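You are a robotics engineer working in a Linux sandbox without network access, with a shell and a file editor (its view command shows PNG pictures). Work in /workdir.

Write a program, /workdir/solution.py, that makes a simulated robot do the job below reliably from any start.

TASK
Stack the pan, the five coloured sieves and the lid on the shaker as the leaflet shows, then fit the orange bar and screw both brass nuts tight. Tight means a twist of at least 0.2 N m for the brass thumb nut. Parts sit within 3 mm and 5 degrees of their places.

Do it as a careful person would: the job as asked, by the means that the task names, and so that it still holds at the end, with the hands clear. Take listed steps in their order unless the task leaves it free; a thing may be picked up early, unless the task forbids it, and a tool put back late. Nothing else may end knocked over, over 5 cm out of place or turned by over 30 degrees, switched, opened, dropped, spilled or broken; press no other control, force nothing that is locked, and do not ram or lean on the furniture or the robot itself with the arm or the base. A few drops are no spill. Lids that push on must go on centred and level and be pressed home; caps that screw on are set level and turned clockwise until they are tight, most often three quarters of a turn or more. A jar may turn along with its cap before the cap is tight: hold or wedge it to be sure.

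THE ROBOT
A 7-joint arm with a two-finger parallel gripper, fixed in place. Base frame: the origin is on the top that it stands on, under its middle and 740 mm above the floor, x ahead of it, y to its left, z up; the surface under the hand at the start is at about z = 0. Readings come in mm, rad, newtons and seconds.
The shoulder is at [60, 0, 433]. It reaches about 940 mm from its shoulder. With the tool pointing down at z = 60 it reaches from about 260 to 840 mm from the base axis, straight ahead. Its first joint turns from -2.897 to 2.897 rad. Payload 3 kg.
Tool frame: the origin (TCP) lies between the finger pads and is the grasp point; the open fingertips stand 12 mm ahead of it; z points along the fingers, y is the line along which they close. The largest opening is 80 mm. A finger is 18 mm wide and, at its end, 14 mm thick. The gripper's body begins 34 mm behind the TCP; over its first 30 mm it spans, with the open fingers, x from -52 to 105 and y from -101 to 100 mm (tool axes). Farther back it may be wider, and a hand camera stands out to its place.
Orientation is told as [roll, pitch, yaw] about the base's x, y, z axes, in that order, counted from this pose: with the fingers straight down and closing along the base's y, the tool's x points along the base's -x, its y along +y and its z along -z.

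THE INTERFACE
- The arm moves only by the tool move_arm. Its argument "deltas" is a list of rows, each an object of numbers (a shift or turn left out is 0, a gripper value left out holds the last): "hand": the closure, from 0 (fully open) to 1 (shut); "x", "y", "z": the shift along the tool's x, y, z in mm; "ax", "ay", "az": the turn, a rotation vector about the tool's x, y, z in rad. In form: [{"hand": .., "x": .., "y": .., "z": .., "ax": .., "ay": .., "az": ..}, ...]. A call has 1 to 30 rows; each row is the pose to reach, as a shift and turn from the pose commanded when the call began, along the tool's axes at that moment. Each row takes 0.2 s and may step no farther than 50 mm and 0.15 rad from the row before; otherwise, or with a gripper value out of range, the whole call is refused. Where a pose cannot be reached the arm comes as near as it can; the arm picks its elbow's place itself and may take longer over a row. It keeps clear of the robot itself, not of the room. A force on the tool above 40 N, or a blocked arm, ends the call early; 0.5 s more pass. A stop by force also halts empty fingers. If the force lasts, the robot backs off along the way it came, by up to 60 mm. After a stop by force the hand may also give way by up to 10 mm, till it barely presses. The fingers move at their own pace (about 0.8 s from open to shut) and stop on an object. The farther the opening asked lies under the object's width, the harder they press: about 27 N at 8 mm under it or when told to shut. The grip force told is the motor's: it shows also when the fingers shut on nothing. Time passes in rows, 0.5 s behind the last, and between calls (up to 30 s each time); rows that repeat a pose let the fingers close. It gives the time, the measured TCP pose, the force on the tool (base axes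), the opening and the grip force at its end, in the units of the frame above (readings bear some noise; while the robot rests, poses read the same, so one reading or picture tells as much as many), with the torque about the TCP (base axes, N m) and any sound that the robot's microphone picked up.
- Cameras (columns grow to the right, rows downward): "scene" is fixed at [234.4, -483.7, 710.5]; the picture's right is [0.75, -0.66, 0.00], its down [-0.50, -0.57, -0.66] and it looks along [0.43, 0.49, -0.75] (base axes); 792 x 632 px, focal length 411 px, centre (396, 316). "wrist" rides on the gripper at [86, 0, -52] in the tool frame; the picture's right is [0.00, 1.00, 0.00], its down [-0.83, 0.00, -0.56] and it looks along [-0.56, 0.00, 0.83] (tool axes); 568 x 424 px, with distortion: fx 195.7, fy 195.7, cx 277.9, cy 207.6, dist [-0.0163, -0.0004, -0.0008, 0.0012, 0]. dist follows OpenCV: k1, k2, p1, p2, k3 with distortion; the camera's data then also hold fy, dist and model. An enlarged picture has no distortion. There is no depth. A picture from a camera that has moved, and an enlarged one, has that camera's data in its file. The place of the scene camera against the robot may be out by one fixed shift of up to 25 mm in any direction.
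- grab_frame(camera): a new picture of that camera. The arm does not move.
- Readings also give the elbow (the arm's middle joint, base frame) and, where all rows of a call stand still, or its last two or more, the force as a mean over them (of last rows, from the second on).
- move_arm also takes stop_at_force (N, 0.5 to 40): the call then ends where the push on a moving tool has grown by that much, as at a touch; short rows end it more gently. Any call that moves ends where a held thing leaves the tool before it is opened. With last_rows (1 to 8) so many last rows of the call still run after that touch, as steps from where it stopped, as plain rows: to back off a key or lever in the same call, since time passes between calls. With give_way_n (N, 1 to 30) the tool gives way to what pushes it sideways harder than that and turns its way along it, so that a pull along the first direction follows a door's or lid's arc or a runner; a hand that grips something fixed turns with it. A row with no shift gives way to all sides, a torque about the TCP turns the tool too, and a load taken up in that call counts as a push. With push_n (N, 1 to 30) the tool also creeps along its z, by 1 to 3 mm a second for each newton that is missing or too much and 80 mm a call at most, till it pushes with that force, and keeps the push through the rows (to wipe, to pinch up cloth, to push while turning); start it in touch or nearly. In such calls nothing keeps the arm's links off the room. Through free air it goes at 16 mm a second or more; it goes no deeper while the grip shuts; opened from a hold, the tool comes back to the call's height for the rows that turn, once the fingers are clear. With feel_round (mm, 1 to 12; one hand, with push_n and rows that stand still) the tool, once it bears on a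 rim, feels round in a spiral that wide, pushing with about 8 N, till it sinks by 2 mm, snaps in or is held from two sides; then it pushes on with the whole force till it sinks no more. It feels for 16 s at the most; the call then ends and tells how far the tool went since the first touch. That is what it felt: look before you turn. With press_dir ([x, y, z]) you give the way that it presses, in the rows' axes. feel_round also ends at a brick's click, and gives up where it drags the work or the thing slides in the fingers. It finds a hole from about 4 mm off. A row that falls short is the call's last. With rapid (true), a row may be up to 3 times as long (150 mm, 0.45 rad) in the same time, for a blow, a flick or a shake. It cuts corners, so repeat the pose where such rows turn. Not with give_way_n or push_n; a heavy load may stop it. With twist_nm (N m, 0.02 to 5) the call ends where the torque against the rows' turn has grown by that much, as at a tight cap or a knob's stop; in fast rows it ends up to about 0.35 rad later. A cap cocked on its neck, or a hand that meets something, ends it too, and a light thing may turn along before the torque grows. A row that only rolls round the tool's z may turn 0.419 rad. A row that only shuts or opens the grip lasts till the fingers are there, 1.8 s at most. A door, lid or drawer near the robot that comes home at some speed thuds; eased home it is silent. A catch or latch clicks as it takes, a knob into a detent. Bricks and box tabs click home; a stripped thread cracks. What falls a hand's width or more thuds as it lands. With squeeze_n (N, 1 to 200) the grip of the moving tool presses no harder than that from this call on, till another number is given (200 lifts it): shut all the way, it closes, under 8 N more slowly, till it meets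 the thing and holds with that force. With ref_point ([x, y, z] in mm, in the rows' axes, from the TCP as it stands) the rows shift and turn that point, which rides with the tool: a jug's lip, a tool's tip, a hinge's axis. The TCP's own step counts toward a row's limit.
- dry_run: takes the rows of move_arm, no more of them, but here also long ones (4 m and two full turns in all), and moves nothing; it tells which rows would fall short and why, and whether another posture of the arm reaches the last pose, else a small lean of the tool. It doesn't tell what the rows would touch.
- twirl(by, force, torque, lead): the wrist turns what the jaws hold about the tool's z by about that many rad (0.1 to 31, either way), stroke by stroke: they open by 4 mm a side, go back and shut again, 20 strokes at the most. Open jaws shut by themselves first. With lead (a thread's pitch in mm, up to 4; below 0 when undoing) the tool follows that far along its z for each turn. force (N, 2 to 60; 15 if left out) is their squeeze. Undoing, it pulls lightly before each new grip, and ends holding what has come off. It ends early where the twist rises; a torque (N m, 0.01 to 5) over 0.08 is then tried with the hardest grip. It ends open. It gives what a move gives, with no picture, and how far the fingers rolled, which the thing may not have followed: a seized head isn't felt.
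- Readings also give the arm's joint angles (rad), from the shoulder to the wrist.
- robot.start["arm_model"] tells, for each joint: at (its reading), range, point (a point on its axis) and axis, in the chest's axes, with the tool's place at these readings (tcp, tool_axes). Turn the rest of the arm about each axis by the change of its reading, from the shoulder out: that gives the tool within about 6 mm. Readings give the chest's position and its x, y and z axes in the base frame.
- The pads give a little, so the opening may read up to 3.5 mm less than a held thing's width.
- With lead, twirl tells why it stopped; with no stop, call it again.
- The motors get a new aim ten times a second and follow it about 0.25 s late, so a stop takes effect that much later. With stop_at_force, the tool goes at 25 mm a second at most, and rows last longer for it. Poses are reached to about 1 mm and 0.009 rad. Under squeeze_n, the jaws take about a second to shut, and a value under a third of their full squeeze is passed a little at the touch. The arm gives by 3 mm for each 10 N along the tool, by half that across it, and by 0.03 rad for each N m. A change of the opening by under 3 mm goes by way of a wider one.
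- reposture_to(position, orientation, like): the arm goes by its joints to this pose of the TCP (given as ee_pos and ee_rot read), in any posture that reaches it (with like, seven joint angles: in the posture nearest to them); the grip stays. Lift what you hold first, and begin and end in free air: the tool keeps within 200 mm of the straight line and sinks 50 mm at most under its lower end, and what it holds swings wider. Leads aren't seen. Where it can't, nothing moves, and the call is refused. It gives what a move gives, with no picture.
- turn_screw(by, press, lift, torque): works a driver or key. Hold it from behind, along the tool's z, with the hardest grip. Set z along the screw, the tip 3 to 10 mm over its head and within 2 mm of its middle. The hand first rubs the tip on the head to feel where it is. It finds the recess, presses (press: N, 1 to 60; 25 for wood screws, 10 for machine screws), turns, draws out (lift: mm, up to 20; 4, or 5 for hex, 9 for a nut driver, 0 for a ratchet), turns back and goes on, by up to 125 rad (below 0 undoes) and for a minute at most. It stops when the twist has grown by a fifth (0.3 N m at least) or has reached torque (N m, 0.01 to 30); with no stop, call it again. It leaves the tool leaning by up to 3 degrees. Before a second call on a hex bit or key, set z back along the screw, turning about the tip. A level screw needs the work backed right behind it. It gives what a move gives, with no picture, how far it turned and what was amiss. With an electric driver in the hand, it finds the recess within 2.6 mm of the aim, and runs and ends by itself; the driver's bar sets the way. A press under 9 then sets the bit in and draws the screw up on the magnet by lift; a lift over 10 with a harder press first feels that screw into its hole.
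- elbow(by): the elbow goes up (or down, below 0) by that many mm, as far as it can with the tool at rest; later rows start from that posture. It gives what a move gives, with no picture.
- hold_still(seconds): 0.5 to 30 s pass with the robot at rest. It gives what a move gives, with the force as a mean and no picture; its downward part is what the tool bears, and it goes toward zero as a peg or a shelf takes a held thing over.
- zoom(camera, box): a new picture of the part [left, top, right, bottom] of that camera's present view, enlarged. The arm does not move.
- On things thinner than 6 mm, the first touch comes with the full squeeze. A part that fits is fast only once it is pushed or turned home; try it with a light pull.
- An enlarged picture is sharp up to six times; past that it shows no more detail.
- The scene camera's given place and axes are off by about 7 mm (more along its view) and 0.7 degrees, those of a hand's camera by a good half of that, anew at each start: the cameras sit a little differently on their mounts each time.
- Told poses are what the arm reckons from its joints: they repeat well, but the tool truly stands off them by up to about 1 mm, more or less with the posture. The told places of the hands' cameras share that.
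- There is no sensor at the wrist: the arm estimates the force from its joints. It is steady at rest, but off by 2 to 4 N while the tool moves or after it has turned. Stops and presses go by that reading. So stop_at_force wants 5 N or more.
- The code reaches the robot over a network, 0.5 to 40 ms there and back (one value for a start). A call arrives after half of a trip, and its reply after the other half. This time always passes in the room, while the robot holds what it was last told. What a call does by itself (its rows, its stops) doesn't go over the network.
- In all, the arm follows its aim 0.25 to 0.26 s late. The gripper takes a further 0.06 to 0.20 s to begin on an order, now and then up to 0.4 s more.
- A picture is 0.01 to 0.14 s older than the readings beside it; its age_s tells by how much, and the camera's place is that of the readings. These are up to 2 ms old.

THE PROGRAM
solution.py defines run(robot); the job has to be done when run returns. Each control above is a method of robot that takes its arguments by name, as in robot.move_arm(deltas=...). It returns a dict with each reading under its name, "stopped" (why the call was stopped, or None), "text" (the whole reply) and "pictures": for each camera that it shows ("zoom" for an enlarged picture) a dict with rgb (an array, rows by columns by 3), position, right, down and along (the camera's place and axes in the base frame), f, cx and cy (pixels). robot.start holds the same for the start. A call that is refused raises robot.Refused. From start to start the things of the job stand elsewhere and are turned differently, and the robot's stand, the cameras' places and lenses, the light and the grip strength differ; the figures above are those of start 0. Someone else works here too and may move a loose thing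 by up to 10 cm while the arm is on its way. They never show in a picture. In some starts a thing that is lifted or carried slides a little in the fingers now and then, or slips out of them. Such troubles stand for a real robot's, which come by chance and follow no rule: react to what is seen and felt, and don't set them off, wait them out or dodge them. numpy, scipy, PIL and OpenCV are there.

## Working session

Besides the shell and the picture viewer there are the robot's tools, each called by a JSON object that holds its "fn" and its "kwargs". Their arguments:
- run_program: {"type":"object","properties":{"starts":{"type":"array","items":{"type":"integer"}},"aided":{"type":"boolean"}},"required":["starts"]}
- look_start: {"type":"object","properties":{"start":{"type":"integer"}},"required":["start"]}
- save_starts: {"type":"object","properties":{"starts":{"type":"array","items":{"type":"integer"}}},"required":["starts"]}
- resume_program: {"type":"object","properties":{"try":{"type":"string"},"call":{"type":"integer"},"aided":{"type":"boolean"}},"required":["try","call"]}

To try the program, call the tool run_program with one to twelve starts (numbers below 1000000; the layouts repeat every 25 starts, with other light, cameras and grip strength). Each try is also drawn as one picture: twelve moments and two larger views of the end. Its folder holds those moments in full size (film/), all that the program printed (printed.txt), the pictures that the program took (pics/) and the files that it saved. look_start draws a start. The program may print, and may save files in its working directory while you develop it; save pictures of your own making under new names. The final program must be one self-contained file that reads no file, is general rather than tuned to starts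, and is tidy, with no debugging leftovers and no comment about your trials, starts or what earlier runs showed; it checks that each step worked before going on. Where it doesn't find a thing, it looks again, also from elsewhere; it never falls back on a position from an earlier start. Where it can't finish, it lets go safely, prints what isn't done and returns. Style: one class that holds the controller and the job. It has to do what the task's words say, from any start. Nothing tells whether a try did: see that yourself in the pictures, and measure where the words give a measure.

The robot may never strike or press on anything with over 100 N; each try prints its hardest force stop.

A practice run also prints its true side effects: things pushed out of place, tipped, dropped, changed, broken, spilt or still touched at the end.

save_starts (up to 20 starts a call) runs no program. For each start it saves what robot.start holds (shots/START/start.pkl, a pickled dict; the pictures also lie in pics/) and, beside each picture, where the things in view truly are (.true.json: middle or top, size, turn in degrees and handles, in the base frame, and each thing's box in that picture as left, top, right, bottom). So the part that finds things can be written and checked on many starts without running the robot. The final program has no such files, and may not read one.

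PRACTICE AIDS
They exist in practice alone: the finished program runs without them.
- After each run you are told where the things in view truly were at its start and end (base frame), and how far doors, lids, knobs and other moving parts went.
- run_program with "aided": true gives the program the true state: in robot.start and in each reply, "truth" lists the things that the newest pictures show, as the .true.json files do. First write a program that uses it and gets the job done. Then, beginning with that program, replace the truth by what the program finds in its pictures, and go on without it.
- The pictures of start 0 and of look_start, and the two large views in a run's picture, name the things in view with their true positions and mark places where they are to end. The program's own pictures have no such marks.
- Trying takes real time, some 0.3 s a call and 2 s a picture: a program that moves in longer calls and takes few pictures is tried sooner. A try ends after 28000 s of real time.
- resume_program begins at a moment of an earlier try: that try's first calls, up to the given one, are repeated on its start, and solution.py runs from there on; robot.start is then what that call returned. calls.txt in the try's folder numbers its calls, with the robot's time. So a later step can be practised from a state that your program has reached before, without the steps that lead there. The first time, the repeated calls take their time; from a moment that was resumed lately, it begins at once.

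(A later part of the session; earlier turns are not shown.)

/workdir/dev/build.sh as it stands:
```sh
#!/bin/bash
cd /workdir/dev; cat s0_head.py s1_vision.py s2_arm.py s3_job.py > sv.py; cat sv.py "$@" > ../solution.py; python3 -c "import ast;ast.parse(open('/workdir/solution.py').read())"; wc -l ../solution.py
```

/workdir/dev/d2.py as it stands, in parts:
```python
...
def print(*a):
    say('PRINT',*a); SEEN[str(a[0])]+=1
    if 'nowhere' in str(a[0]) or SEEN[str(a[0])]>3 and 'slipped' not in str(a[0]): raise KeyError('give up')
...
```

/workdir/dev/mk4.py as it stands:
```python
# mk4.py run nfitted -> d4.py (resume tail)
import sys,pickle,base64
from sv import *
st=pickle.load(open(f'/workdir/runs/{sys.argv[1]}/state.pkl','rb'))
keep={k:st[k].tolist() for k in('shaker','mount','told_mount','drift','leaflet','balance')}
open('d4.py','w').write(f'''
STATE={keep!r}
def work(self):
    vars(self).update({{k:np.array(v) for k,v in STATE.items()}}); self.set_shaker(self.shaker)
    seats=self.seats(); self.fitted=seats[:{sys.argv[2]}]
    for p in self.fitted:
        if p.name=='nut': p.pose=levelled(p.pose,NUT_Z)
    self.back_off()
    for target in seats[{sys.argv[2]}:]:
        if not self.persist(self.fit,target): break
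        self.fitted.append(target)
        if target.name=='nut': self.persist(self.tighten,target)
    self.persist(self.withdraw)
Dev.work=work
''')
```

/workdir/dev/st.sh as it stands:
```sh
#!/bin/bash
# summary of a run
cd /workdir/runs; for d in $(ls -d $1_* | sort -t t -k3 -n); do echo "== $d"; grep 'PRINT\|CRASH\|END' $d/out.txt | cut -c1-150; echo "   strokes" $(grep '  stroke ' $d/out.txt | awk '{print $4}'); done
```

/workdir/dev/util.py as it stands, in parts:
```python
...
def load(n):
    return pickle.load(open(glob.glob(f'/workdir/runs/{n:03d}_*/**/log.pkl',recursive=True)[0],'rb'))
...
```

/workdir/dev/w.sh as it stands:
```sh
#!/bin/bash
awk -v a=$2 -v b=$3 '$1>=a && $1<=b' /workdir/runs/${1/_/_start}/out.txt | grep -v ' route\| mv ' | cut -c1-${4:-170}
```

{"fn": "resume_program", "kwargs": {"try": "061_start518", "call": 375}}

```text
start 518: the program crashed; ended at 597 s after 46 calls; force stops 4, the hardest at 60 N; side effects: none; picture: runs/062_start518/film.png
truly, at the start (base frame, mm): sieve pan middle [741.0, 333.0, 15.0], turned 144.0 degrees; blue sieve middle [277.0, 144.0, 15.0], turned -51.0 degrees; green sieve middle [637.0, -4.0, 15.0], turned -62.0 degrees; yellow sieve middle [340.0, 340.0, 15.0], turned -140.0 degrees; red sieve middle [484.0, 35.0, 15.0], turned 163.0 degrees; black sieve middle [160.0, 388.0, 15.0], turned -24.0 degrees; sieve lid middle [650.0, 211.0, 14.0], turned -177.0 degrees; clamp bar middle [577.0, 342.0, 6.0], turned 174.0 degrees; brass thumb nut middle [610.0, 113.0, 7.0], turned 162.0 degrees; brass thumb nut middle [758.0, 69.0, 7.0], turned -175.0 degrees
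truly, at the end (base frame, mm): sieve pan middle [460.0, 205.0, 51.0], turned -180.0 degrees; blue sieve middle [461.0, 205.0, 75.0], turned 180.0 degrees; green sieve middle [461.0, 205.0, 99.0], turned 0.0 degrees; yellow sieve middle [461.0, 205.0, 123.0], turned 0.0 degrees; red sieve middle [460.0, 205.0, 147.0], turned 180.0 degrees; black sieve middle [460.0, 205.0, 171.0], turned 179.0 degrees; sieve lid middle [460.0, 205.0, 194.0], turned -177.0 degrees; clamp bar middle [459.0, 205.0, 214.0], turned -179.0 degrees; brass thumb nut middle [582.0, 162.0, 14.0], turned -39.0 degrees; brass thumb nut middle [386.0, 205.0, 227.0], turned -158.0 degrees
Traceback (most recent call last):
  File "solution.py", line 1803, in run
    say('END grip',s.grip,'real',round(time.time()-t),'shaker',s.shaker[:2,3],np.degrees(yaw_of(s.shaker)).round(1))
                                                               ~~~~~~~~^^^^^^
TypeError: 'NoneType' object is not subscriptable
```

```bash
cd /workdir/dev; grep 'NOTE\|PRINT' ../runs/062_start518/out.txt | cut -c1-220 | head -8; sed -i 's/^from sv import \*/from sv import *\nclass Refused(Exception): pass/' mk4.py; python mk4.py 061_start518 9 && ./build.sh d2.py d4.py; python - <<'E'
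import pickle,glob
z=[pickle.load(open(f,'rb'))['ee_pos'] for f in glob.glob('/workdir/shots/*/start.pkl')]
print(len(z),min(p[2] for p in z),max(p[2] for p in z))
E
```

```text
 507.4   NOTE reposture (592.0,185.8,104.8|z -0.009,0.001,-1.0|x 8) [0.0, -0.2, -3.8] 12.0 [-0.48  0.9   0.78  2.03 -1.04  0.69 -2.28] stopped: the force on the tool passed its limit at 40 N (the readings are from after 
 507.4 PRINT Setback: the force on the tool passed its limit at 40 N (the readings are from after the stop); the commanded pose is now the measured one
 515.1   NOTE reposture (591.2,191.8,143.9|z -0.027,0.051,-1.0|x 12) [0.3, -5.3, -2.6] 23.9  stopped: the force on the tool passed its limit at 56 N (the readings are from after the stop); the commanded pose is now the m
 515.1 PRINT Setback: the force on the tool passed its limit at 56 N (the readings are from after the stop); the commanded pose is now the measured one
 522.7   NOTE reposture (589.3,202.9,184.6|z -0.026,0.049,-1.0|x 16) [-2.7, 1.7, -1.5] 35.9  stopped: the force on the tool passed its limit at 60 N (the readings are from after the stop); the commanded pose is now the m
 522.7 PRINT Setback: the force on the tool passed its limit at 60 N (the readings are from after the stop); the commanded pose is now the measured one
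 546.8   NOTE reposture (234.7,536.6,223.8|z -0.035,0.013,-1.0|x 66) [-2.3, -0.4, -5.1] 39.9 [ 0.23  0.69  1.04  2.12 -0.81  0.81 -2.52] stopped: the force on the tool passed its limit at 40 N (the readings are from afte
 546.8 PRINT Setback: the force on the tool passed its limit at 40 N (the readings are from after the stop); the commanded pose is now the measured one
1819 ../solution.py
40 351.6 458.4
```

```bash
tail -5 /workdir/solution.py | cut -c1-100
```

```text
        if not self.persist(self.fit,target): break
        self.fitted.append(target)
        if target.name=='nut': self.persist(self.tighten,target)
    self.persist(self.withdraw)
Dev.work=work
```

{"fn": "resume_program", "kwargs": {"try": "061_start518", "call": 375}}

```text
start 518: the program ran to its end; ended at 925 s after 353 calls; force stops 0; side effects: none; picture: runs/063_start518/film.png
truly, at the start (base frame, mm): sieve pan middle [741.0, 333.0, 15.0], turned 144.0 degrees; blue sieve middle [277.0, 144.0, 15.0], turned -51.0 degrees; green sieve middle [637.0, -4.0, 15.0], turned -62.0 degrees; yellow sieve middle [340.0, 340.0, 15.0], turned -140.0 degrees; red sieve middle [484.0, 35.0, 15.0], turned 163.0 degrees; black sieve middle [160.0, 388.0, 15.0], turned -24.0 degrees; sieve lid middle [650.0, 211.0, 14.0], turned -177.0 degrees; clamp bar middle [577.0, 342.0, 6.0], turned 174.0 degrees; brass thumb nut middle [610.0, 113.0, 7.0], turned 162.0 degrees; brass thumb nut middle [758.0, 69.0, 7.0], turned -175.0 degrees
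truly, at the end (base frame, mm): sieve pan middle [460.0, 205.0, 51.0], turned -180.0 degrees; blue sieve middle [461.0, 205.0, 75.0], turned 180.0 degrees; green sieve middle [461.0, 205.0, 99.0], turned 0.0 degrees; yellow sieve middle [461.0, 205.0, 123.0], turned 0.0 degrees; red sieve middle [460.0, 205.0, 147.0], turned 180.0 degrees; black sieve middle [460.0, 205.0, 171.0], turned 179.0 degrees; sieve lid middle [460.0, 205.0, 194.0], turned -177.0 degrees; clamp bar middle [461.0, 204.0, 214.0], turned 180.0 degrees; brass thumb nut middle [534.0, 205.0, 227.0], turned 11.0 degrees; brass thumb nut middle [386.0, 205.0, 227.0], turned -159.0 degrees; sieve leaflet middle [505.0, 532.0, 133.0], turned 0.0 degrees; bearing bar middle [827.0, 215.0, 15.0], turned 0.0 degrees
```

```bash
cd /workdir/dev; ./w.sh 063_518 0 1000 190; python mk4.py 061_start519 9 && ./build.sh d2.py d4.py
```

```text
 504.3 FIT nut
 525.1  survey 30.8s leaflet [ 44. 299. 132.] clutter 971
 530.3   exam 38 search nut q0.74 True (118.2,-49.0,13.5|z 0.626,0.779,0.0|x 51) d [-5.8 -5.  13.5]
 530.3   exam 51 search nut q0.74 True (118.1,-48.9,13.5|z 0.631,0.776,0.0|x 51) d [-1.9 -4.9 13.5]
 558.1   exam 70 search nut q0.69 True (118.1,-48.7,13.5|z 0.627,0.779,0.0|x 51) d [-5.9 -6.7 13.5]
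 592.0   exam 101 search nut q0.77 True (118.2,-49.9,13.5|z 0.627,0.779,0.0|x 51) d [ -3.8 -11.9  13.5]
 592.0   exam 109 search nut q0.78 True (118.3,-50.0,13.5|z 0.623,0.782,0.0|x 51) d [-3.7 -1.  13.5]
 625.7  plan plan_grasp 0.1s None
 625.7  plan plan_pull 1.0s ('39.8', '(124.0,-43.0,72.2|z -0.110,0.101,-1.0|x -43)', '(124.0,-43.0,22.2|z -0.110,0.101,-1.0|x -43)', '[-0.77  1.24  1.01  1.98 -1.26  0.91 -1.44]')
 625.7  plan plan_grasp 0.1s ('121.6', '(123.9,-148.0,66.6|z -0.184,-0.231,-1.0|x -129)', '(123.9,-148.0,16.6|z -0.184,-0.231,-1.0|x -129)', '[-0.25  0.79  0.38  2.   -0.75  0.76 -0.2 ]')
 625.7  plan plan_pull 7.5s ('41.2', '(124.0,-43.0,72.2|z -0.110,0.101,-1.0|x -43)', '(123.9,-148.0,22.2|z -0.110,0.101,-1.0|x -43)', '[-0.74  1.19  0.97  1.98 -1.21  0.86 -1.46]')
 674.6   posture off [ 0.  0. 17. 15.  1.  1.  1.] [ 0.04 -0.04 -0.04  0.    0.06 -0.04 -0.02]
 674.6   exam 145 approach nut q0.69 True (117.8,-48.5,13.5|z 0.627,0.779,0.0|x 51) d [0.  1.4 0.9]
 713.9  survey 30.1s leaflet [ 44. 299. 132.] clutter 971
 719.1   exam 184 search nut q0.67 True (114.2,-146.8,13.5|z 0.677,0.736,0.0|x 47) d [-5.8 -6.8 13.5]
 747.6   exam 216 search nut q0.81 True (114.0,-146.6,13.5|z 0.686,0.728,0.0|x 47) d [-6.  -6.6 13.5]
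 747.6  plan plan_grasp 0.0s ('130.4', '(120.2,-140.1,66.6|z -0.203,-0.215,-1.0|x 47)', '(120.2,-140.1,16.6|z -0.203,-0.215,-1.0|x 47)', '[-0.28  0.8   0.42  2.   -0.75  0.78 -3.26]')
 770.6   exam 217 approach nut q0.83 True (113.6,-145.9,13.5|z 0.684,0.729,0.0|x 47) d [0.  0.8 0.2]
 776.0  plan set_down 0.8s ('16.0', '(120.0,-140.0,66.8|z -0.717,0.000,-0.7|x 180)', '(120.0,-140.0,16.8|z -0.717,0.000,-0.7|x 180)', '[0.03 1.02 0.08 1.47 0.   1.45 0.1 ]')
 791.1  plan plan_grasp 0.4s ('11.3', '(120.0,-140.0,64.5|z 0.000,0.000,-1.0|x -120)', '(120.0,-140.0,14.5|z 0.000,0.000,-1.0|x -120)', '[-0.25  0.73  0.29  2.17 -0.64  0.32 -0.46]')
 796.6   exam 218 approach nut q0.93 True (122.5,-137.8,0.0|z 0.000,0.000,1.0|x -0) d [2.5 2.2 0. ]
 802.3  plan plan_delivery 0.4s ('3.1', '(74.7,-125.7,272.7|z 0.000,0.000,-1.0|x -135)', '(74.7,-0.7,242.7|z 0.000,0.000,-1.0|x -135)', '[ 0.27  0.06 -0.1   2.45  0.01  0.62 -0.63]')
 807.7   meas 219 measure_held/deliver nut q0.92 (74.1,-125.7,257.2|z 0.002,0.003,1.0|x -15) d [ 0.7 -1.  -0. ] 
 809.5   meas 220 measure_held/lower_onto/deliver nut q0.92 (74.8,-1.3,258.1|z -0.002,-0.002,1.0|x -15) d [-0.1 -0.1  0.1] 
 815.5   meas 221 measure_held/lower_onto/deliver nut q0.84 (73.9,-0.3,227.8|z -0.002,0.002,1.0|x -15) d [-0.1 -0.2 -0.3] 
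 817.8   meas 222 deliver nut q0.88 (73.6,0.0,227.7|z -0.001,0.001,1.0|x -15) d [-0.3 -0.1  0.2] 
 817.8  plan tighten 0.0s ('0.9', '(74.0,-0.0,272.0|z 0.000,-0.000,-1.0|x 180)', '(74.0,-0.0,242.0|z 0.000,-0.000,-1.0|x 180)', '[ 0.41  0.15 -0.    2.33  0.    0.66  0.41]')
 922.4   stroke 0.9 0.37+ (74.0,-0.2,234.4
 923.3   meas 223 gauge/tighten nut q0.80 (74.0,-0.2,220.1|z -0.003,0.001,1.0|x -15) d [ 0.  -0.2  0.1] 
 924.8 END grip 36.1 real 561 shaker [460.36 205.13] 0.0
1819 ../solution.py
```

{"fn": "resume_program", "kwargs": {"try": "061_start519", "call": 412}}

```text
start 519: the program ran to its end; ended at 858 s after 265 calls; force stops 0; side effects: none; picture: runs/064_start519/film.png
truly, at the start (base frame, mm): sieve pan middle [780.0, -347.0, 15.0], turned -48.0 degrees; blue sieve middle [248.0, -24.0, 15.0], turned -62.0 degrees; green sieve middle [421.0, -413.0, 15.0], turned -117.0 degrees; yellow sieve middle [479.0, -57.0, 15.0], turned -19.0 degrees; red sieve middle [305.0, -283.0, 15.0], turned 169.0 degrees; black sieve middle [351.0, 44.0, 15.0], turned -32.0 degrees; sieve lid middle [711.0, -242.0, 14.0], turned -75.0 degrees; clamp bar middle [468.0, -287.0, 6.0], turned 133.0 degrees; brass thumb nut middle [607.0, -468.0, 7.0], turned -156.0 degrees; brass thumb nut middle [638.0, -413.0, 7.0], turned 12.0 degrees
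truly, at the end (base frame, mm): sieve pan middle [506.0, -216.0, 51.0], turned -44.0 degrees; blue sieve middle [505.0, -216.0, 75.0], turned -45.0 degrees; green sieve middle [506.0, -216.0, 99.0], turned -44.0 degrees; yellow sieve middle [506.0, -216.0, 123.0], turned 136.0 degrees; red sieve middle [505.0, -215.0, 147.0], turned 135.0 degrees; black sieve middle [506.0, -216.0, 171.0], turned 135.0 degrees; sieve lid middle [506.0, -216.0, 194.0], turned -90.0 degrees; clamp bar middle [505.0, -215.0, 214.0], turned 135.0 degrees; brass thumb nut middle [558.0, -268.0, 227.0], turned 80.0 degrees; brass thumb nut middle [453.0, -163.0, 227.0], turned 17.0 degrees; sieve leaflet middle [751.0, -42.0, 133.0], turned -46.0 degrees; bearing bar middle [772.0, -468.0, 15.0], turned -45.0 degrees
```

```bash
cd /workdir/dev; ./w.sh 064_519 0 1000 150 | head -20; ./build.sh d2.py; tail -3 ../solution.py | cut -c1-80
```

```text
 548.8 FIT nut
 568.5  survey 32.0s leaflet [ 52. 271. 132.] clutter 1008
 574.4   exam 40 search nut q0.76 True (242.8,-116.8,13.5|z -0.488,-0.873,0.0|x -119) d [ 8.5  1.7 13.5]
 630.7   exam 99 search nut q0.66 True (242.5,-116.8,13.5|z -0.495,-0.869,0.0|x -120) d [ 8.3 -0.9 13.5]
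 660.2   exam 129 search nut q0.59 True (242.5,-117.1,13.5|z -0.491,-0.871,0.0|x -119) d [ 9.5 -2.6 13.5]
 660.2  plan plan_grasp 0.0s ('76.9', '(238.4,-124.7,67.3|z 0.350,0.626,-0.7|x 61)', '(238.4,-124.7,17.3|z 0.350,0.626,-0.7|x 61)', '[-1.54  1.33  0.8
 695.8   posture off [0. 0. 9. 8. 5. 5. 2.] [ 0.02 -0.02 -0.02  0.    0.06 -0.   -0.04]
 695.8   exam 144 approach nut q0.77 True (242.6,-117.4,13.5|z -0.494,-0.870,0.0|x -120) d [0.  0.1 0.6]
 705.0  plan set_down 0.9s ('19.6', '(80.0,-140.0,66.6|z -0.382,0.142,-0.9|x -20)', '(80.0,-140.0,16.6|z -0.382,0.142,-0.9|x -20)', '[-0.95  0.84  0.1
 727.3  plan plan_grasp 0.2s ('10.5', '(80.0,-140.0,64.5|z -0.000,0.000,-1.0|x -35)', '(80.0,-140.0,14.5|z -0.000,0.000,-1.0|x -35)', '[-1.15  0.78  0
 732.0   exam 145 approach nut q0.90 True (81.2,-139.8,0.0|z 0.000,0.000,1.0|x 160) d [-1.1 -0.6  0. ]
 737.6  plan plan_delivery 0.4s ('2.8', '(74.0,-125.2,272.5|z -0.002,-0.002,-1.0|x -45)', '(74.0,-0.2,242.5|z -0.002,-0.002,-1.0|x -45)', '[-0.64  0.2
 743.1   meas 146 measure_held/deliver nut q0.94 (74.6,-125.4,257.4|z -0.001,-0.003,1.0|x 150) d [-0.5  0.3 -0.2] 
 744.9   meas 147 measure_held/lower_onto/deliver nut q0.96 (74.4,-0.6,257.0|z 0.001,-0.003,1.0|x 150) d [ 0.2 -0.  -0.1] 
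 750.9   meas 148 measure_held/lower_onto/deliver nut q0.91 (73.8,0.2,227.2|z 0.002,-0.001,1.0|x 150) d [ 0.   0.  -0.3] 
 753.3   meas 149 deliver nut q0.89 (73.8,0.2,227.1|z 0.003,-0.001,1.0|x 150) d [ 0.3 -0.1 -0.4] 
 753.3  plan tighten 0.0s ('0.5', '(74.0,-0.0,272.0|z -0.000,0.000,-1.0|x -30)', '(74.0,-0.0,242.0|z -0.000,0.000,-1.0|x -30)', '[-0.49  0.27  0.    2
 855.5   stroke 0.9 0.42+ (73.5,0.1,234.2
 856.5   meas 150 gauge/tighten nut q0.85 (73.8,-0.1,219.7|z -0.000,0.001,1.0|x 150) d [ 0.1  0.2 -0.3] 
 857.9 END grip 34.6 real 360 shaker [ 505.62 -215.51] -45.0
1805 ../solution.py
    say('END grip',s.grip,'real',round(time.time()-t),'shaker',s.shaker[:2,3],np
    pickle.dump((s.shaker,LOG),open('log.pkl','wb'))
    pickle.dump({k:v for k,v in vars(s).items() if k not in('robot','lens','repl
```

{"fn": "run_program", "kwargs": {"starts": [524,525,526,527,528,529,530,531,532,533,534,535]}}

```text
start 524: the program ran to its end; ended at 974 s after 733 calls; force stops 0; side effects: none; picture: runs/065_start524/film.png
truly, at the start (base frame, mm): sieve pan middle [829.0, -253.0, 15.0], turned -155.0 degrees; blue sieve middle [300.0, -291.0, 15.0], turned 28.0 degrees; green sieve middle [623.0, -389.0, 15.0], turned 138.0 degrees; yellow sieve middle [432.0, -342.0, 15.0], turned 37.0 degrees; red sieve middle [384.0, -43.0, 15.0], turned -55.0 degrees; black sieve middle [328.0, 70.0, 15.0], turned 114.0 degrees; sieve lid middle [699.0, -304.0, 14.0], turned -22.0 degrees; clamp bar middle [569.0, -92.0, 6.0], turned 165.0 degrees; brass thumb nut middle [577.0, -454.0, 7.0], turned -88.0 degrees; brass thumb nut middle [534.0, -424.0, 7.0], turned -30.0 degrees
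truly, at the end (base frame, mm): sieve pan middle [505.0, -215.0, 51.0], turned -45.0 degrees; blue sieve middle [505.0, -216.0, 75.0], turned 135.0 degrees; green sieve middle [505.0, -215.0, 99.0], turned 134.0 degrees; yellow sieve middle [505.0, -215.0, 123.0], turned -45.0 degrees; red sieve middle [506.0, -215.0, 147.0], turned 135.0 degrees; black sieve middle [506.0, -215.0, 171.0], turned -45.0 degrees; sieve lid middle [506.0, -215.0, 194.0], turned -37.0 degrees; clamp bar middle [505.0, -215.0, 214.0], turned 135.0 degrees; brass thumb nut middle [558.0, -268.0, 227.0], turned -112.0 degrees; brass thumb nut middle [453.0, -163.0, 227.0], turned -97.0 degrees; bearing bar middle [772.0, -468.0, 15.0], turned -45.0 degrees; sieve leaflet middle [714.0, 60.0, 133.0], turned -41.0 degrees

start 525: the program ran to its end; ended at 587 s after 437 calls; force stops 0; side effects: none; picture: runs/065_start525/film.png
truly, at the start (base frame, mm): sieve pan middle [783.0, -360.0, 15.0], turned -37.0 degrees; blue sieve middle [342.0, -127.0, 15.0], turned -66.0 degrees; green sieve middle [471.0, -380.0, 15.0], turned 76.0 degrees; yellow sieve middle [466.0, -35.0, 15.0], turned -47.0 degrees; red sieve middle [368.0, -300.0, 15.0], turned -70.0 degrees; black sieve middle [359.0, 67.0, 15.0], turned -6.0 degrees; sieve lid middle [684.0, -278.0, 14.0], turned -150.0 degrees; clamp bar middle [587.0, -116.0, 6.0], turned -73.0 degrees; brass thumb nut middle [592.0, -399.0, 7.0], turned -113.0 degrees; brass thumb nut middle [630.0, -445.0, 7.0], turned -101.0 degrees
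truly, at the end (base frame, mm): sieve pan middle [506.0, -216.0, 51.0], turned -45.0 degrees; blue sieve middle [506.0, -215.0, 75.0], turned 135.0 degrees; green sieve middle [505.0, -216.0, 99.0], turned 135.0 degrees; yellow sieve middle [506.0, -216.0, 123.0], turned 135.0 degrees; red sieve middle [506.0, -216.0, 147.0], turned -45.0 degrees; black sieve middle [506.0, -216.0, 171.0], turned -45.0 degrees; sieve lid middle [506.0, -216.0, 194.0], turned -164.0 degrees; clamp bar middle [505.0, -216.0, 214.0], turned -45.0 degrees; brass thumb nut middle [558.0, -268.0, 227.0], turned -119.0 degrees; brass thumb nut middle [453.0, -163.0, 227.0], turned -75.0 degrees; sieve leaflet middle [715.0, 40.0, 133.0], turned -41.0 degrees; bearing bar middle [772.0, -468.0, 15.0], turned -45.0 degrees

start 526: the program ran to its end; ended at 584 s after 440 calls; force stops 0; side effects: none; picture: runs/065_start526/film.png
truly, at the start (base frame, mm): sieve pan middle [745.0, 299.0, 15.0], turned 146.0 degrees; blue sieve middle [270.0, 64.0, 15.0], turned -22.0 degrees; green sieve middle [601.0, 167.0, 15.0], turned 74.0 degrees; yellow sieve middle [465.0, 68.0, 15.0], turned -18.0 degrees; red sieve middle [284.0, 285.0, 15.0], turned -4.0 degrees; black sieve middle [148.0, 306.0, 15.0], turned 172.0 degrees; sieve lid middle [618.0, 329.0, 14.0], turned 59.0 degrees; clamp bar middle [453.0, 366.0, 6.0], turned -15.0 degrees; brass thumb nut middle [742.0, 96.0, 7.0], turned 76.0 degrees; brass thumb nut middle [613.0, 78.0, 7.0], turned -135.0 degrees; sieve leaflet middle [464.0, 540.0, 133.0], turned -4.0 degrees
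truly, at the end (base frame, mm): sieve pan middle [460.0, 205.0, 51.0], turned -180.0 degrees; blue sieve middle [460.0, 205.0, 75.0], turned 0.0 degrees; green sieve middle [460.0, 205.0, 99.0], turned 0.0 degrees; yellow sieve middle [460.0, 205.0, 123.0], turned 1.0 degrees; red sieve middle [460.0, 205.0, 147.0], turned 0.0 degrees; black sieve middle [460.0, 205.0, 171.0], turned 0.0 degrees; sieve lid middle [460.0, 205.0, 194.0], turned 59.0 degrees; clamp bar middle [459.0, 204.0, 214.0], turned 0.0 degrees; brass thumb nut middle [534.0, 205.0, 227.0], turned 66.0 degrees; brass thumb nut middle [386.0, 205.0, 227.0], turned -159.0 degrees; sieve leaflet middle [464.0, 540.0, 133.0], turned -4.0 degrees; bearing bar middle [827.0, 215.0, 15.0], turned 0.0 degrees

start 527: the program ran to its end; ended at 700 s after 522 calls; force stops 0; side effects: none; picture: runs/065_start527/film.png
truly, at the start (base frame, mm): sieve pan middle [740.0, -318.0, 15.0], turned -134.0 degrees; blue sieve middle [225.0, 31.0, 15.0], turned -63.0 degrees; green sieve middle [609.0, -359.0, 15.0], turned -97.0 degrees; yellow sieve middle [442.0, 24.0, 15.0], turned -169.0 degrees; red sieve middle [307.0, -156.0, 15.0], turned -22.0 degrees; black sieve middle [401.0, 179.0, 15.0], turned 12.0 degrees; sieve lid middle [660.0, -220.0, 14.0], turned 114.0 degrees; clamp bar middle [552.0, -99.0, 6.0], turned -45.0 degrees; brass thumb nut middle [474.0, -351.0, 7.0], turned 106.0 degrees; brass thumb nut middle [569.0, -180.0, 7.0], turned 69.0 degrees
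truly, at the end (base frame, mm): sieve pan middle [470.0, -180.0, 51.0], turned -45.0 degrees; blue sieve middle [470.0, -180.0, 75.0], turned 135.0 degrees; green sieve middle [470.0, -180.0, 99.0], turned 135.0 degrees; yellow sieve middle [470.0, -180.0, 123.0], turned 135.0 degrees; red sieve middle [470.0, -180.0, 147.0], turned -45.0 degrees; black sieve middle [470.0, -180.0, 171.0], turned -45.0 degrees; sieve lid middle [469.0, -180.0, 194.0], turned 133.0 degrees; clamp bar middle [471.0, -181.0, 214.0], turned -45.0 degrees; brass thumb nut middle [418.0, -128.0, 227.0], turned 66.0 degrees; brass thumb nut middle [523.0, -233.0, 227.0], turned 145.0 degrees; sieve leaflet middle [710.0, 48.0, 133.0], turned -47.0 degrees; bearing bar middle [737.0, -433.0, 15.0], turned -45.0 degrees

start 528: the program ran to its end; ended at 629 s after 472 calls; force stops 0; side effects: none; picture: runs/065_start528/film.png
truly, at the start (base frame, mm): sieve pan middle [817.0, -204.0, 15.0], turned -125.0 degrees; blue sieve middle [206.0, 18.0, 15.0], turned -104.0 degrees; green sieve middle [495.0, -363.0, 15.0], turned 135.0 degrees; yellow sieve middle [424.0, 77.0, 15.0], turned -109.0 degrees; red sieve middle [352.0, -38.0, 15.0], turned -62.0 degrees; black sieve middle [341.0, -210.0, 15.0], turned 51.0 degrees; sieve lid middle [658.0, -324.0, 14.0], turned 128.0 degrees; clamp bar middle [545.0, -68.0, 6.0], turned 0.0 degrees; brass thumb nut middle [602.0, -385.0, 7.0], turned 96.0 degrees; brass thumb nut middle [663.0, -147.0, 7.0], turned -34.0 degrees
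truly, at the end (base frame, mm): sieve pan middle [470.0, -180.0, 51.0], turned -45.0 degrees; blue sieve middle [470.0, -181.0, 75.0], turned -45.0 degrees; green sieve middle [470.0, -180.0, 99.0], turned 135.0 degrees; yellow sieve middle [471.0, -180.0, 123.0], turned -45.0 degrees; red sieve middle [470.0, -180.0, 147.0], turned 135.0 degrees; black sieve middle [470.0, -180.0, 171.0], turned 134.0 degrees; sieve lid middle [471.0, -180.0, 194.0], turned 127.0 degrees; clamp bar middle [470.0, -180.0, 214.0], turned -45.0 degrees; brass thumb nut middle [418.0, -128.0, 227.0], turned 100.0 degrees; brass thumb nut middle [523.0, -233.0, 227.0], turned -56.0 degrees; bearing bar middle [737.0, -433.0, 15.0], turned -45.0 degrees; sieve leaflet middle [677.0, 93.0, 133.0], turned -40.0 degrees

start 529: the program ran to its end; ended at 766 s after 567 calls; force stops 0; side effects: none; picture: runs/065_start529/film.png
truly, at the start (base frame, mm): sieve pan middle [656.0, -262.0, 15.0], turned 130.0 degrees; blue sieve middle [224.0, -12.0, 15.0], turned -100.0 degrees; green sieve middle [457.0, -389.0, 15.0], turned -21.0 degrees; yellow sieve middle [373.0, -292.0, 15.0], turned -139.0 degrees; red sieve middle [293.0, -186.0, 15.0], turned 179.0 degrees; black sieve middle [327.0, 111.0, 15.0], turned 165.0 degrees; sieve lid middle [568.0, -430.0, 14.0], turned 46.0 degrees; clamp bar middle [448.0, -24.0, 6.0], turned -21.0 degrees; brass thumb nut middle [605.0, -152.0, 7.0], turned 29.0 degrees; brass thumb nut middle [714.0, -189.0, 7.0], turned -69.0 degrees; sieve leaflet middle [718.0, 64.0, 133.0], turned -47.0 degrees
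truly, at the end (base frame, mm): sieve pan middle [471.0, -180.0, 51.0], turned -44.0 degrees; blue sieve middle [471.0, -180.0, 75.0], turned -45.0 degrees; green sieve middle [470.0, -181.0, 99.0], turned -45.0 degrees; yellow sieve middle [471.0, -180.0, 123.0], turned -45.0 degrees; red sieve middle [471.0, -181.0, 147.0], turned 135.0 degrees; black sieve middle [470.0, -181.0, 171.0], turned 135.0 degrees; sieve lid middle [470.0, -180.0, 194.0], turned 77.0 degrees; clamp bar middle [470.0, -180.0, 214.0], turned -45.0 degrees; brass thumb nut middle [523.0, -233.0, 227.0], turned 12.0 degrees; brass thumb nut middle [418.0, -128.0, 227.0], turned -53.0 degrees; sieve leaflet middle [718.0, 64.0, 133.0], turned -47.0 degrees; bearing bar middle [737.0, -433.0, 15.0], turned -45.0 degrees

start 530: the program ran to its end; ended at 728 s after 532 calls; force stops 0; side effects: none; picture: runs/065_start530/film.png
truly, at the start (base frame, mm): sieve pan middle [750.0, 258.0, 15.0], turned 9.0 degrees; blue sieve middle [233.0, 109.0, 15.0], turned -36.0 degrees; green sieve middle [576.0, 79.0, 15.0], turned 68.0 degrees; yellow sieve middle [324.0, 335.0, 15.0], turned 124.0 degrees; red sieve middle [432.0, 17.0, 15.0], turned -89.0 degrees; black sieve middle [203.0, 266.0, 15.0], turned -89.0 degrees; sieve lid middle [627.0, 220.0, 14.0], turned 17.0 degrees; clamp bar middle [478.0, 345.0, 6.0], turned -36.0 degrees; brass thumb nut middle [766.0, 23.0, 7.0], turned 129.0 degrees; brass thumb nut middle [723.0, 373.0, 7.0], turned -150.0 degrees
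truly, at the end (base frame, mm): sieve pan middle [460.0, 205.0, 51.0], turned 0.0 degrees; blue sieve middle [460.0, 204.0, 75.0], turned 180.0 degrees; green sieve middle [460.0, 205.0, 99.0], turned 0.0 degrees; yellow sieve middle [460.0, 205.0, 123.0], turned -180.0 degrees; red sieve middle [460.0, 204.0, 147.0], turned -180.0 degrees; black sieve middle [459.0, 204.0, 171.0], turned 180.0 degrees; sieve lid middle [459.0, 205.0, 194.0], turned -28.0 degrees; clamp bar middle [460.0, 204.0, 214.0], turned 0.0 degrees; brass thumb nut middle [534.0, 205.0, 227.0], turned 112.0 degrees; brass thumb nut middle [386.0, 205.0, 227.0], turned -177.0 degrees; sieve leaflet middle [478.0, 526.0, 133.0], turned 1.0 degrees; bearing bar middle [827.0, 215.0, 15.0], turned 0.0 degrees

start 531: the program ran to its end; ended at 624 s after 465 calls; force stops 0; side effects: none; picture: runs/065_start531/film.png
truly, at the start (base frame, mm): sieve pan middle [284.0, -763.0, 15.0], turned -78.0 degrees; blue sieve middle [16.0, -456.0, 15.0], turned -30.0 degrees; green sieve middle [-7.0, -658.0, 15.0], turned -68.0 degrees; yellow sieve middle [296.0, -292.0, 15.0], turned 86.0 degrees; red sieve middle [27.0, -311.0, 15.0], turned 134.0 degrees; black sieve middle [187.0, -273.0, 15.0], turned -85.0 degrees; sieve lid middle [260.0, -628.0, 14.0], turned -54.0 degrees; clamp bar middle [293.0, -461.0, 6.0], turned -70.0 degrees; brass thumb nut middle [78.0, -783.0, 7.0], turned 125.0 degrees; brass thumb nut middle [161.0, -616.0, 7.0], turned -43.0 degrees
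truly, at the end (base frame, mm): sieve pan middle [155.0, -460.0, 51.0], turned 90.0 degrees; blue sieve middle [156.0, -460.0, 75.0], turned -90.0 degrees; green sieve middle [155.0, -460.0, 99.0], turned -90.0 degrees; yellow sieve middle [155.0, -460.0, 123.0], turned 90.0 degrees; red sieve middle [155.0, -460.0, 147.0], turned 90.0 degrees; black sieve middle [156.0, -460.0, 171.0], turned 90.0 degrees; sieve lid middle [156.0, -460.0, 194.0], turned -84.0 degrees; clamp bar middle [155.0, -460.0, 214.0], turned -90.0 degrees; brass thumb nut middle [155.0, -534.0, 227.0], turned 84.0 degrees; brass thumb nut middle [155.0, -386.0, 227.0], turned -83.0 degrees; sieve leaflet middle [482.0, -426.0, 133.0], turned -90.0 degrees

start 532: the program ran to its end; ended at 675 s after 523 calls; force stops 0; side effects: none; picture: runs/065_start532/film.png
truly, at the start (base frame, mm): sieve pan middle [710.0, -347.0, 15.0], turned -34.0 degrees; blue sieve middle [239.0, -32.0, 15.0], turned -100.0 degrees; green sieve middle [449.0, -457.0, 15.0], turned -138.0 degrees; yellow sieve middle [419.0, 56.0, 15.0], turned -77.0 degrees; red sieve middle [553.0, -69.0, 15.0], turned -19.0 degrees; black sieve middle [292.0, 115.0, 15.0], turned -67.0 degrees; sieve lid middle [652.0, -203.0, 14.0], turned 47.0 degrees; clamp bar middle [327.0, -176.0, 6.0], turned 123.0 degrees; brass thumb nut middle [606.0, -341.0, 7.0], turned 27.0 degrees; brass thumb nut middle [525.0, -310.0, 7.0], turned 158.0 degrees; sieve leaflet middle [711.0, 23.0, 133.0], turned -42.0 degrees
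truly, at the end (base frame, mm): sieve pan middle [470.0, -181.0, 51.0], turned -44.0 degrees; blue sieve middle [470.0, -181.0, 75.0], turned -45.0 degrees; green sieve middle [470.0, -180.0, 99.0], turned -45.0 degrees; yellow sieve middle [470.0, -180.0, 123.0], turned -45.0 degrees; red sieve middle [470.0, -180.0, 147.0], turned -45.0 degrees; black sieve middle [470.0, -181.0, 171.0], turned 135.0 degrees; sieve lid middle [470.0, -181.0, 194.0], turned 47.0 degrees; clamp bar middle [470.0, -181.0, 214.0], turned 135.0 degrees; brass thumb nut middle [523.0, -233.0, 227.0], turned 21.0 degrees; brass thumb nut middle [418.0, -128.0, 227.0], turned 149.0 degrees; sieve leaflet middle [711.0, 23.0, 133.0], turned -42.0 degrees; bearing bar middle [737.0, -433.0, 15.0], turned -45.0 degrees

start 533: the program ran to its end; ended at 593 s after 446 calls; force stops 0; side effects: none; picture: runs/065_start533/film.png
truly, at the start (base frame, mm): sieve pan middle [728.0, -313.0, 15.0], turned 137.0 degrees; blue sieve middle [218.0, -33.0, 15.0], turned -68.0 degrees; green sieve middle [609.0, -380.0, 15.0], turned -60.0 degrees; yellow sieve middle [410.0, 13.0, 15.0], turned -18.0 degrees; red sieve middle [294.0, -222.0, 15.0], turned 51.0 degrees; black sieve middle [295.0, 107.0, 15.0], turned 114.0 degrees; sieve lid middle [613.0, -229.0, 14.0], turned -46.0 degrees; clamp bar middle [420.0, -351.0, 6.0], turned 140.0 degrees; brass thumb nut middle [688.0, -120.0, 7.0], turned -56.0 degrees; brass thumb nut middle [581.0, -295.0, 7.0], turned 137.0 degrees
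truly, at the end (base frame, mm): sieve pan middle [470.0, -181.0, 51.0], turned 135.0 degrees; blue sieve middle [470.0, -181.0, 75.0], turned 135.0 degrees; green sieve middle [470.0, -181.0, 99.0], turned 135.0 degrees; yellow sieve middle [471.0, -180.0, 123.0], turned -45.0 degrees; red sieve middle [470.0, -181.0, 147.0], turned -45.0 degrees; black sieve middle [471.0, -180.0, 171.0], turned -45.0 degrees; sieve lid middle [471.0, -180.0, 194.0], turned -76.0 degrees; clamp bar middle [470.0, -180.0, 214.0], turned 135.0 degrees; brass thumb nut middle [418.0, -128.0, 227.0], turned -76.0 degrees; brass thumb nut middle [523.0, -233.0, 227.0], turned 102.0 degrees; sieve leaflet middle [730.0, 22.0, 133.0], turned -45.0 degrees; bearing bar middle [737.0, -433.0, 15.0], turned -45.0 degrees

start 534: the program ran to its end; ended at 710 s after 525 calls; force stops 0; side effects: none; picture: runs/065_start534/film.png
truly, at the start (base frame, mm): sieve pan middle [598.0, -329.0, 15.0], turned 139.0 degrees; blue sieve middle [302.0, -87.0, 15.0], turned -77.0 degrees; green sieve middle [471.0, -383.0, 15.0], turned 5.0 degrees; yellow sieve middle [459.0, 13.0, 15.0], turned -69.0 degrees; red sieve middle [371.0, -295.0, 15.0], turned -113.0 degrees; black sieve middle [329.0, 129.0, 15.0], turned -18.0 degrees; sieve lid middle [721.0, -288.0, 14.0], turned 49.0 degrees; clamp bar middle [574.0, -103.0, 6.0], turned 104.0 degrees; brass thumb nut middle [516.0, -467.0, 7.0], turned -107.0 degrees; brass thumb nut middle [653.0, -487.0, 7.0], turned 83.0 degrees
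truly, at the end (base frame, mm): sieve pan middle [470.0, -180.0, 51.0], turned -44.0 degrees; blue sieve middle [471.0, -181.0, 75.0], turned 135.0 degrees; green sieve middle [471.0, -181.0, 99.0], turned -45.0 degrees; yellow sieve middle [471.0, -180.0, 123.0], turned -45.0 degrees; red sieve middle [471.0, -180.0, 147.0], turned -45.0 degrees; black sieve middle [471.0, -180.0, 171.0], turned -45.0 degrees; sieve lid middle [471.0, -180.0, 194.0], turned 19.0 degrees; clamp bar middle [470.0, -180.0, 214.0], turned -45.0 degrees; brass thumb nut middle [523.0, -233.0, 227.0], turned -101.0 degrees; brass thumb nut middle [418.0, -128.0, 227.0], turned 74.0 degrees; sieve leaflet middle [685.0, 38.0, 133.0], turned -46.0 degrees; bearing bar middle [737.0, -433.0, 15.0], turned -45.0 degrees

start 535: the program ran to its end; ended at 603 s after 451 calls; force stops 0; side effects: none; picture: runs/065_start535/film.png
truly, at the start (base frame, mm): sieve pan middle [654.0, -397.0, 15.0], turned -65.0 degrees; blue sieve middle [248.0, 35.0, 15.0], turned -59.0 degrees; green sieve middle [682.0, -227.0, 15.0], turned -49.0 degrees; yellow sieve middle [409.0, -34.0, 15.0], turned -11.0 degrees; red sieve middle [399.0, -287.0, 15.0], turned -37.0 degrees; black sieve middle [358.0, 131.0, 15.0], turned 72.0 degrees; sieve lid middle [463.0, -421.0, 14.0], turned 142.0 degrees; clamp bar middle [579.0, -83.0, 6.0], turned -46.0 degrees; brass thumb nut middle [850.0, -224.0, 7.0], turned -85.0 degrees; brass thumb nut middle [783.0, -353.0, 7.0], turned 87.0 degrees
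truly, at the end (base frame, mm): sieve pan middle [470.0, -180.0, 51.0], turned -44.0 degrees; blue sieve middle [470.0, -180.0, 75.0], turned -46.0 degrees; green sieve middle [470.0, -180.0, 99.0], turned 135.0 degrees; yellow sieve middle [470.0, -180.0, 123.0], turned 135.0 degrees; red sieve middle [470.0, -180.0, 147.0], turned -45.0 degrees; black sieve middle [470.0, -181.0, 171.0], turned -45.0 degrees; sieve lid middle [470.0, -181.0, 194.0], turned 171.0 degrees; clamp bar middle [470.0, -182.0, 214.0], turned -45.0 degrees; brass thumb nut middle [418.0, -128.0, 227.0], turned 30.0 degrees; brass thumb nut middle [523.0, -233.0, 227.0], turned -102.0 degrees; sieve leaflet middle [713.0, 64.0, 133.0], turned -46.0 degrees; bearing bar middle [737.0, -433.0, 15.0], turned -45.0 degrees
```

```bash
cd /workdir/dev; ./st.sh 065; ./build.sh; cp ../solution.py final_065.py; awk 'length>100' ../solution.py; python -m pyflakes ../solution.py 2>&1 | head; grep -n 'open(\|pickle\|print(' ../solution.py
```

```text
== 065_start524
 151.9 PRINT Setback: no grip on the pan lets it reach its place
 277.9 PRINT Setback: no grip on the pan lets it reach its place
 384.6 PRINT Setback: the pan slipped out of the fingers
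 565.3 PRINT Setback: the red slipped out of the fingers
 974.0 PRINT The stack is built and clamped.
 974.0 END grip 40.6 real 1093 shaker [ 504.54 -215.76] -45.0
   strokes 0.33+ 0.42+
== 065_start525
 587.1 PRINT The stack is built and clamped.
 587.1 END grip 28.6 real 690 shaker [ 505.43 -215.85] -44.9
   strokes 0.51+ 0.45+
== 065_start526
 584.1 PRINT The stack is built and clamped.
 584.1 END grip 37.4 real 687 shaker [459.25 204.59] -0.0
   strokes 0.44+ 0.32+
== 065_start527
  98.9 PRINT Setback: the blue slipped out of the fingers
 699.5 PRINT The stack is built and clamped.
 699.5 END grip 29.3 real 798 shaker [ 469.64 -180.62] -45.0
   strokes 0.47+ 0.51- 0.49+
== 065_start528
 629.1 PRINT The stack is built and clamped.
 629.1 END grip 28.7 real 703 shaker [ 470.07 -180.36] -44.9
   strokes 0.28+ 0.35+ 0.35+
== 065_start529
  55.0 PRINT Setback: the pan slipped out of the fingers
 274.0 PRINT Setback: the black slipped out of the fingers
 352.4 PRINT Setback: the bar slipped out of the fingers
 411.5 PRINT Setback: the nut slipped out of the fingers
 446.4 PRINT Setback: the nut slipped out of the fingers
 602.2 PRINT Setback: the nut slipped out of the fingers
 765.7 PRINT The stack is built and clamped.
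 765.7 END grip 28.7 real 829 shaker [ 470.06 -180.4 ] -45.1
   strokes 0.39+ 0.41+
== 065_start530
 116.4 PRINT Setback: the green slipped out of the fingers
 516.9 PRINT Setback: the nut slipped out of the fingers
 728.0 PRINT The stack is built and clamped.
 728.0 END grip 43.5 real 791 shaker [460.12 205.23] 0.1
   strokes 0.32- 0.47+ 0.39+
== 065_start531
 624.0 PRINT The stack is built and clamped.
 624.0 END grip 35.4 real 724 shaker [ 155.25 -460.04] -90.0
   strokes 0.45+ 0.35+
== 065_start532
 675.4 PRINT The stack is built and clamped.
 675.4 END grip 21.5 real 736 shaker [ 469.79 -179.97] -44.9
   strokes 0.20+ 0.17+ 0.23+ 0.21+ 0.30+
== 065_start533
 592.8 PRINT The stack is built and clamped.
 592.8 END grip 26.4 real 691 shaker [ 470.43 -180.38] -45.0
   strokes 0.44+ 0.40+
== 065_start534
 104.9 PRINT Setback: there is no clear way for the arm
 234.6 PRINT Setback: the red isn't where it was seen
 709.8 PRINT The stack is built and clamped.
 709.8 END grip 40.6 real 807 shaker [ 470.02 -180.28] -45.0
   strokes 0.26+ 0.36+ 0.24+ 0.36+
== 065_start535
 221.7 PRINT Setback: the black slipped out of the fingers
 602.6 PRINT The stack is built and clamped.
 602.6 END grip 39.5 real 695 shaker [ 470.42 -180.43] -45.0
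   strokes 0.42+ 0.46+
1729 ../solution.py
python3.13: No module named pyflakes
1693:                print(f"Setback: {trouble}")
1712:            print("Nothing is done: the shaker wasn't found.")
1723:            print(f"Not done: {', '.join(self.undone)}.")
1725:            print("The stack is built and clamped.")
```

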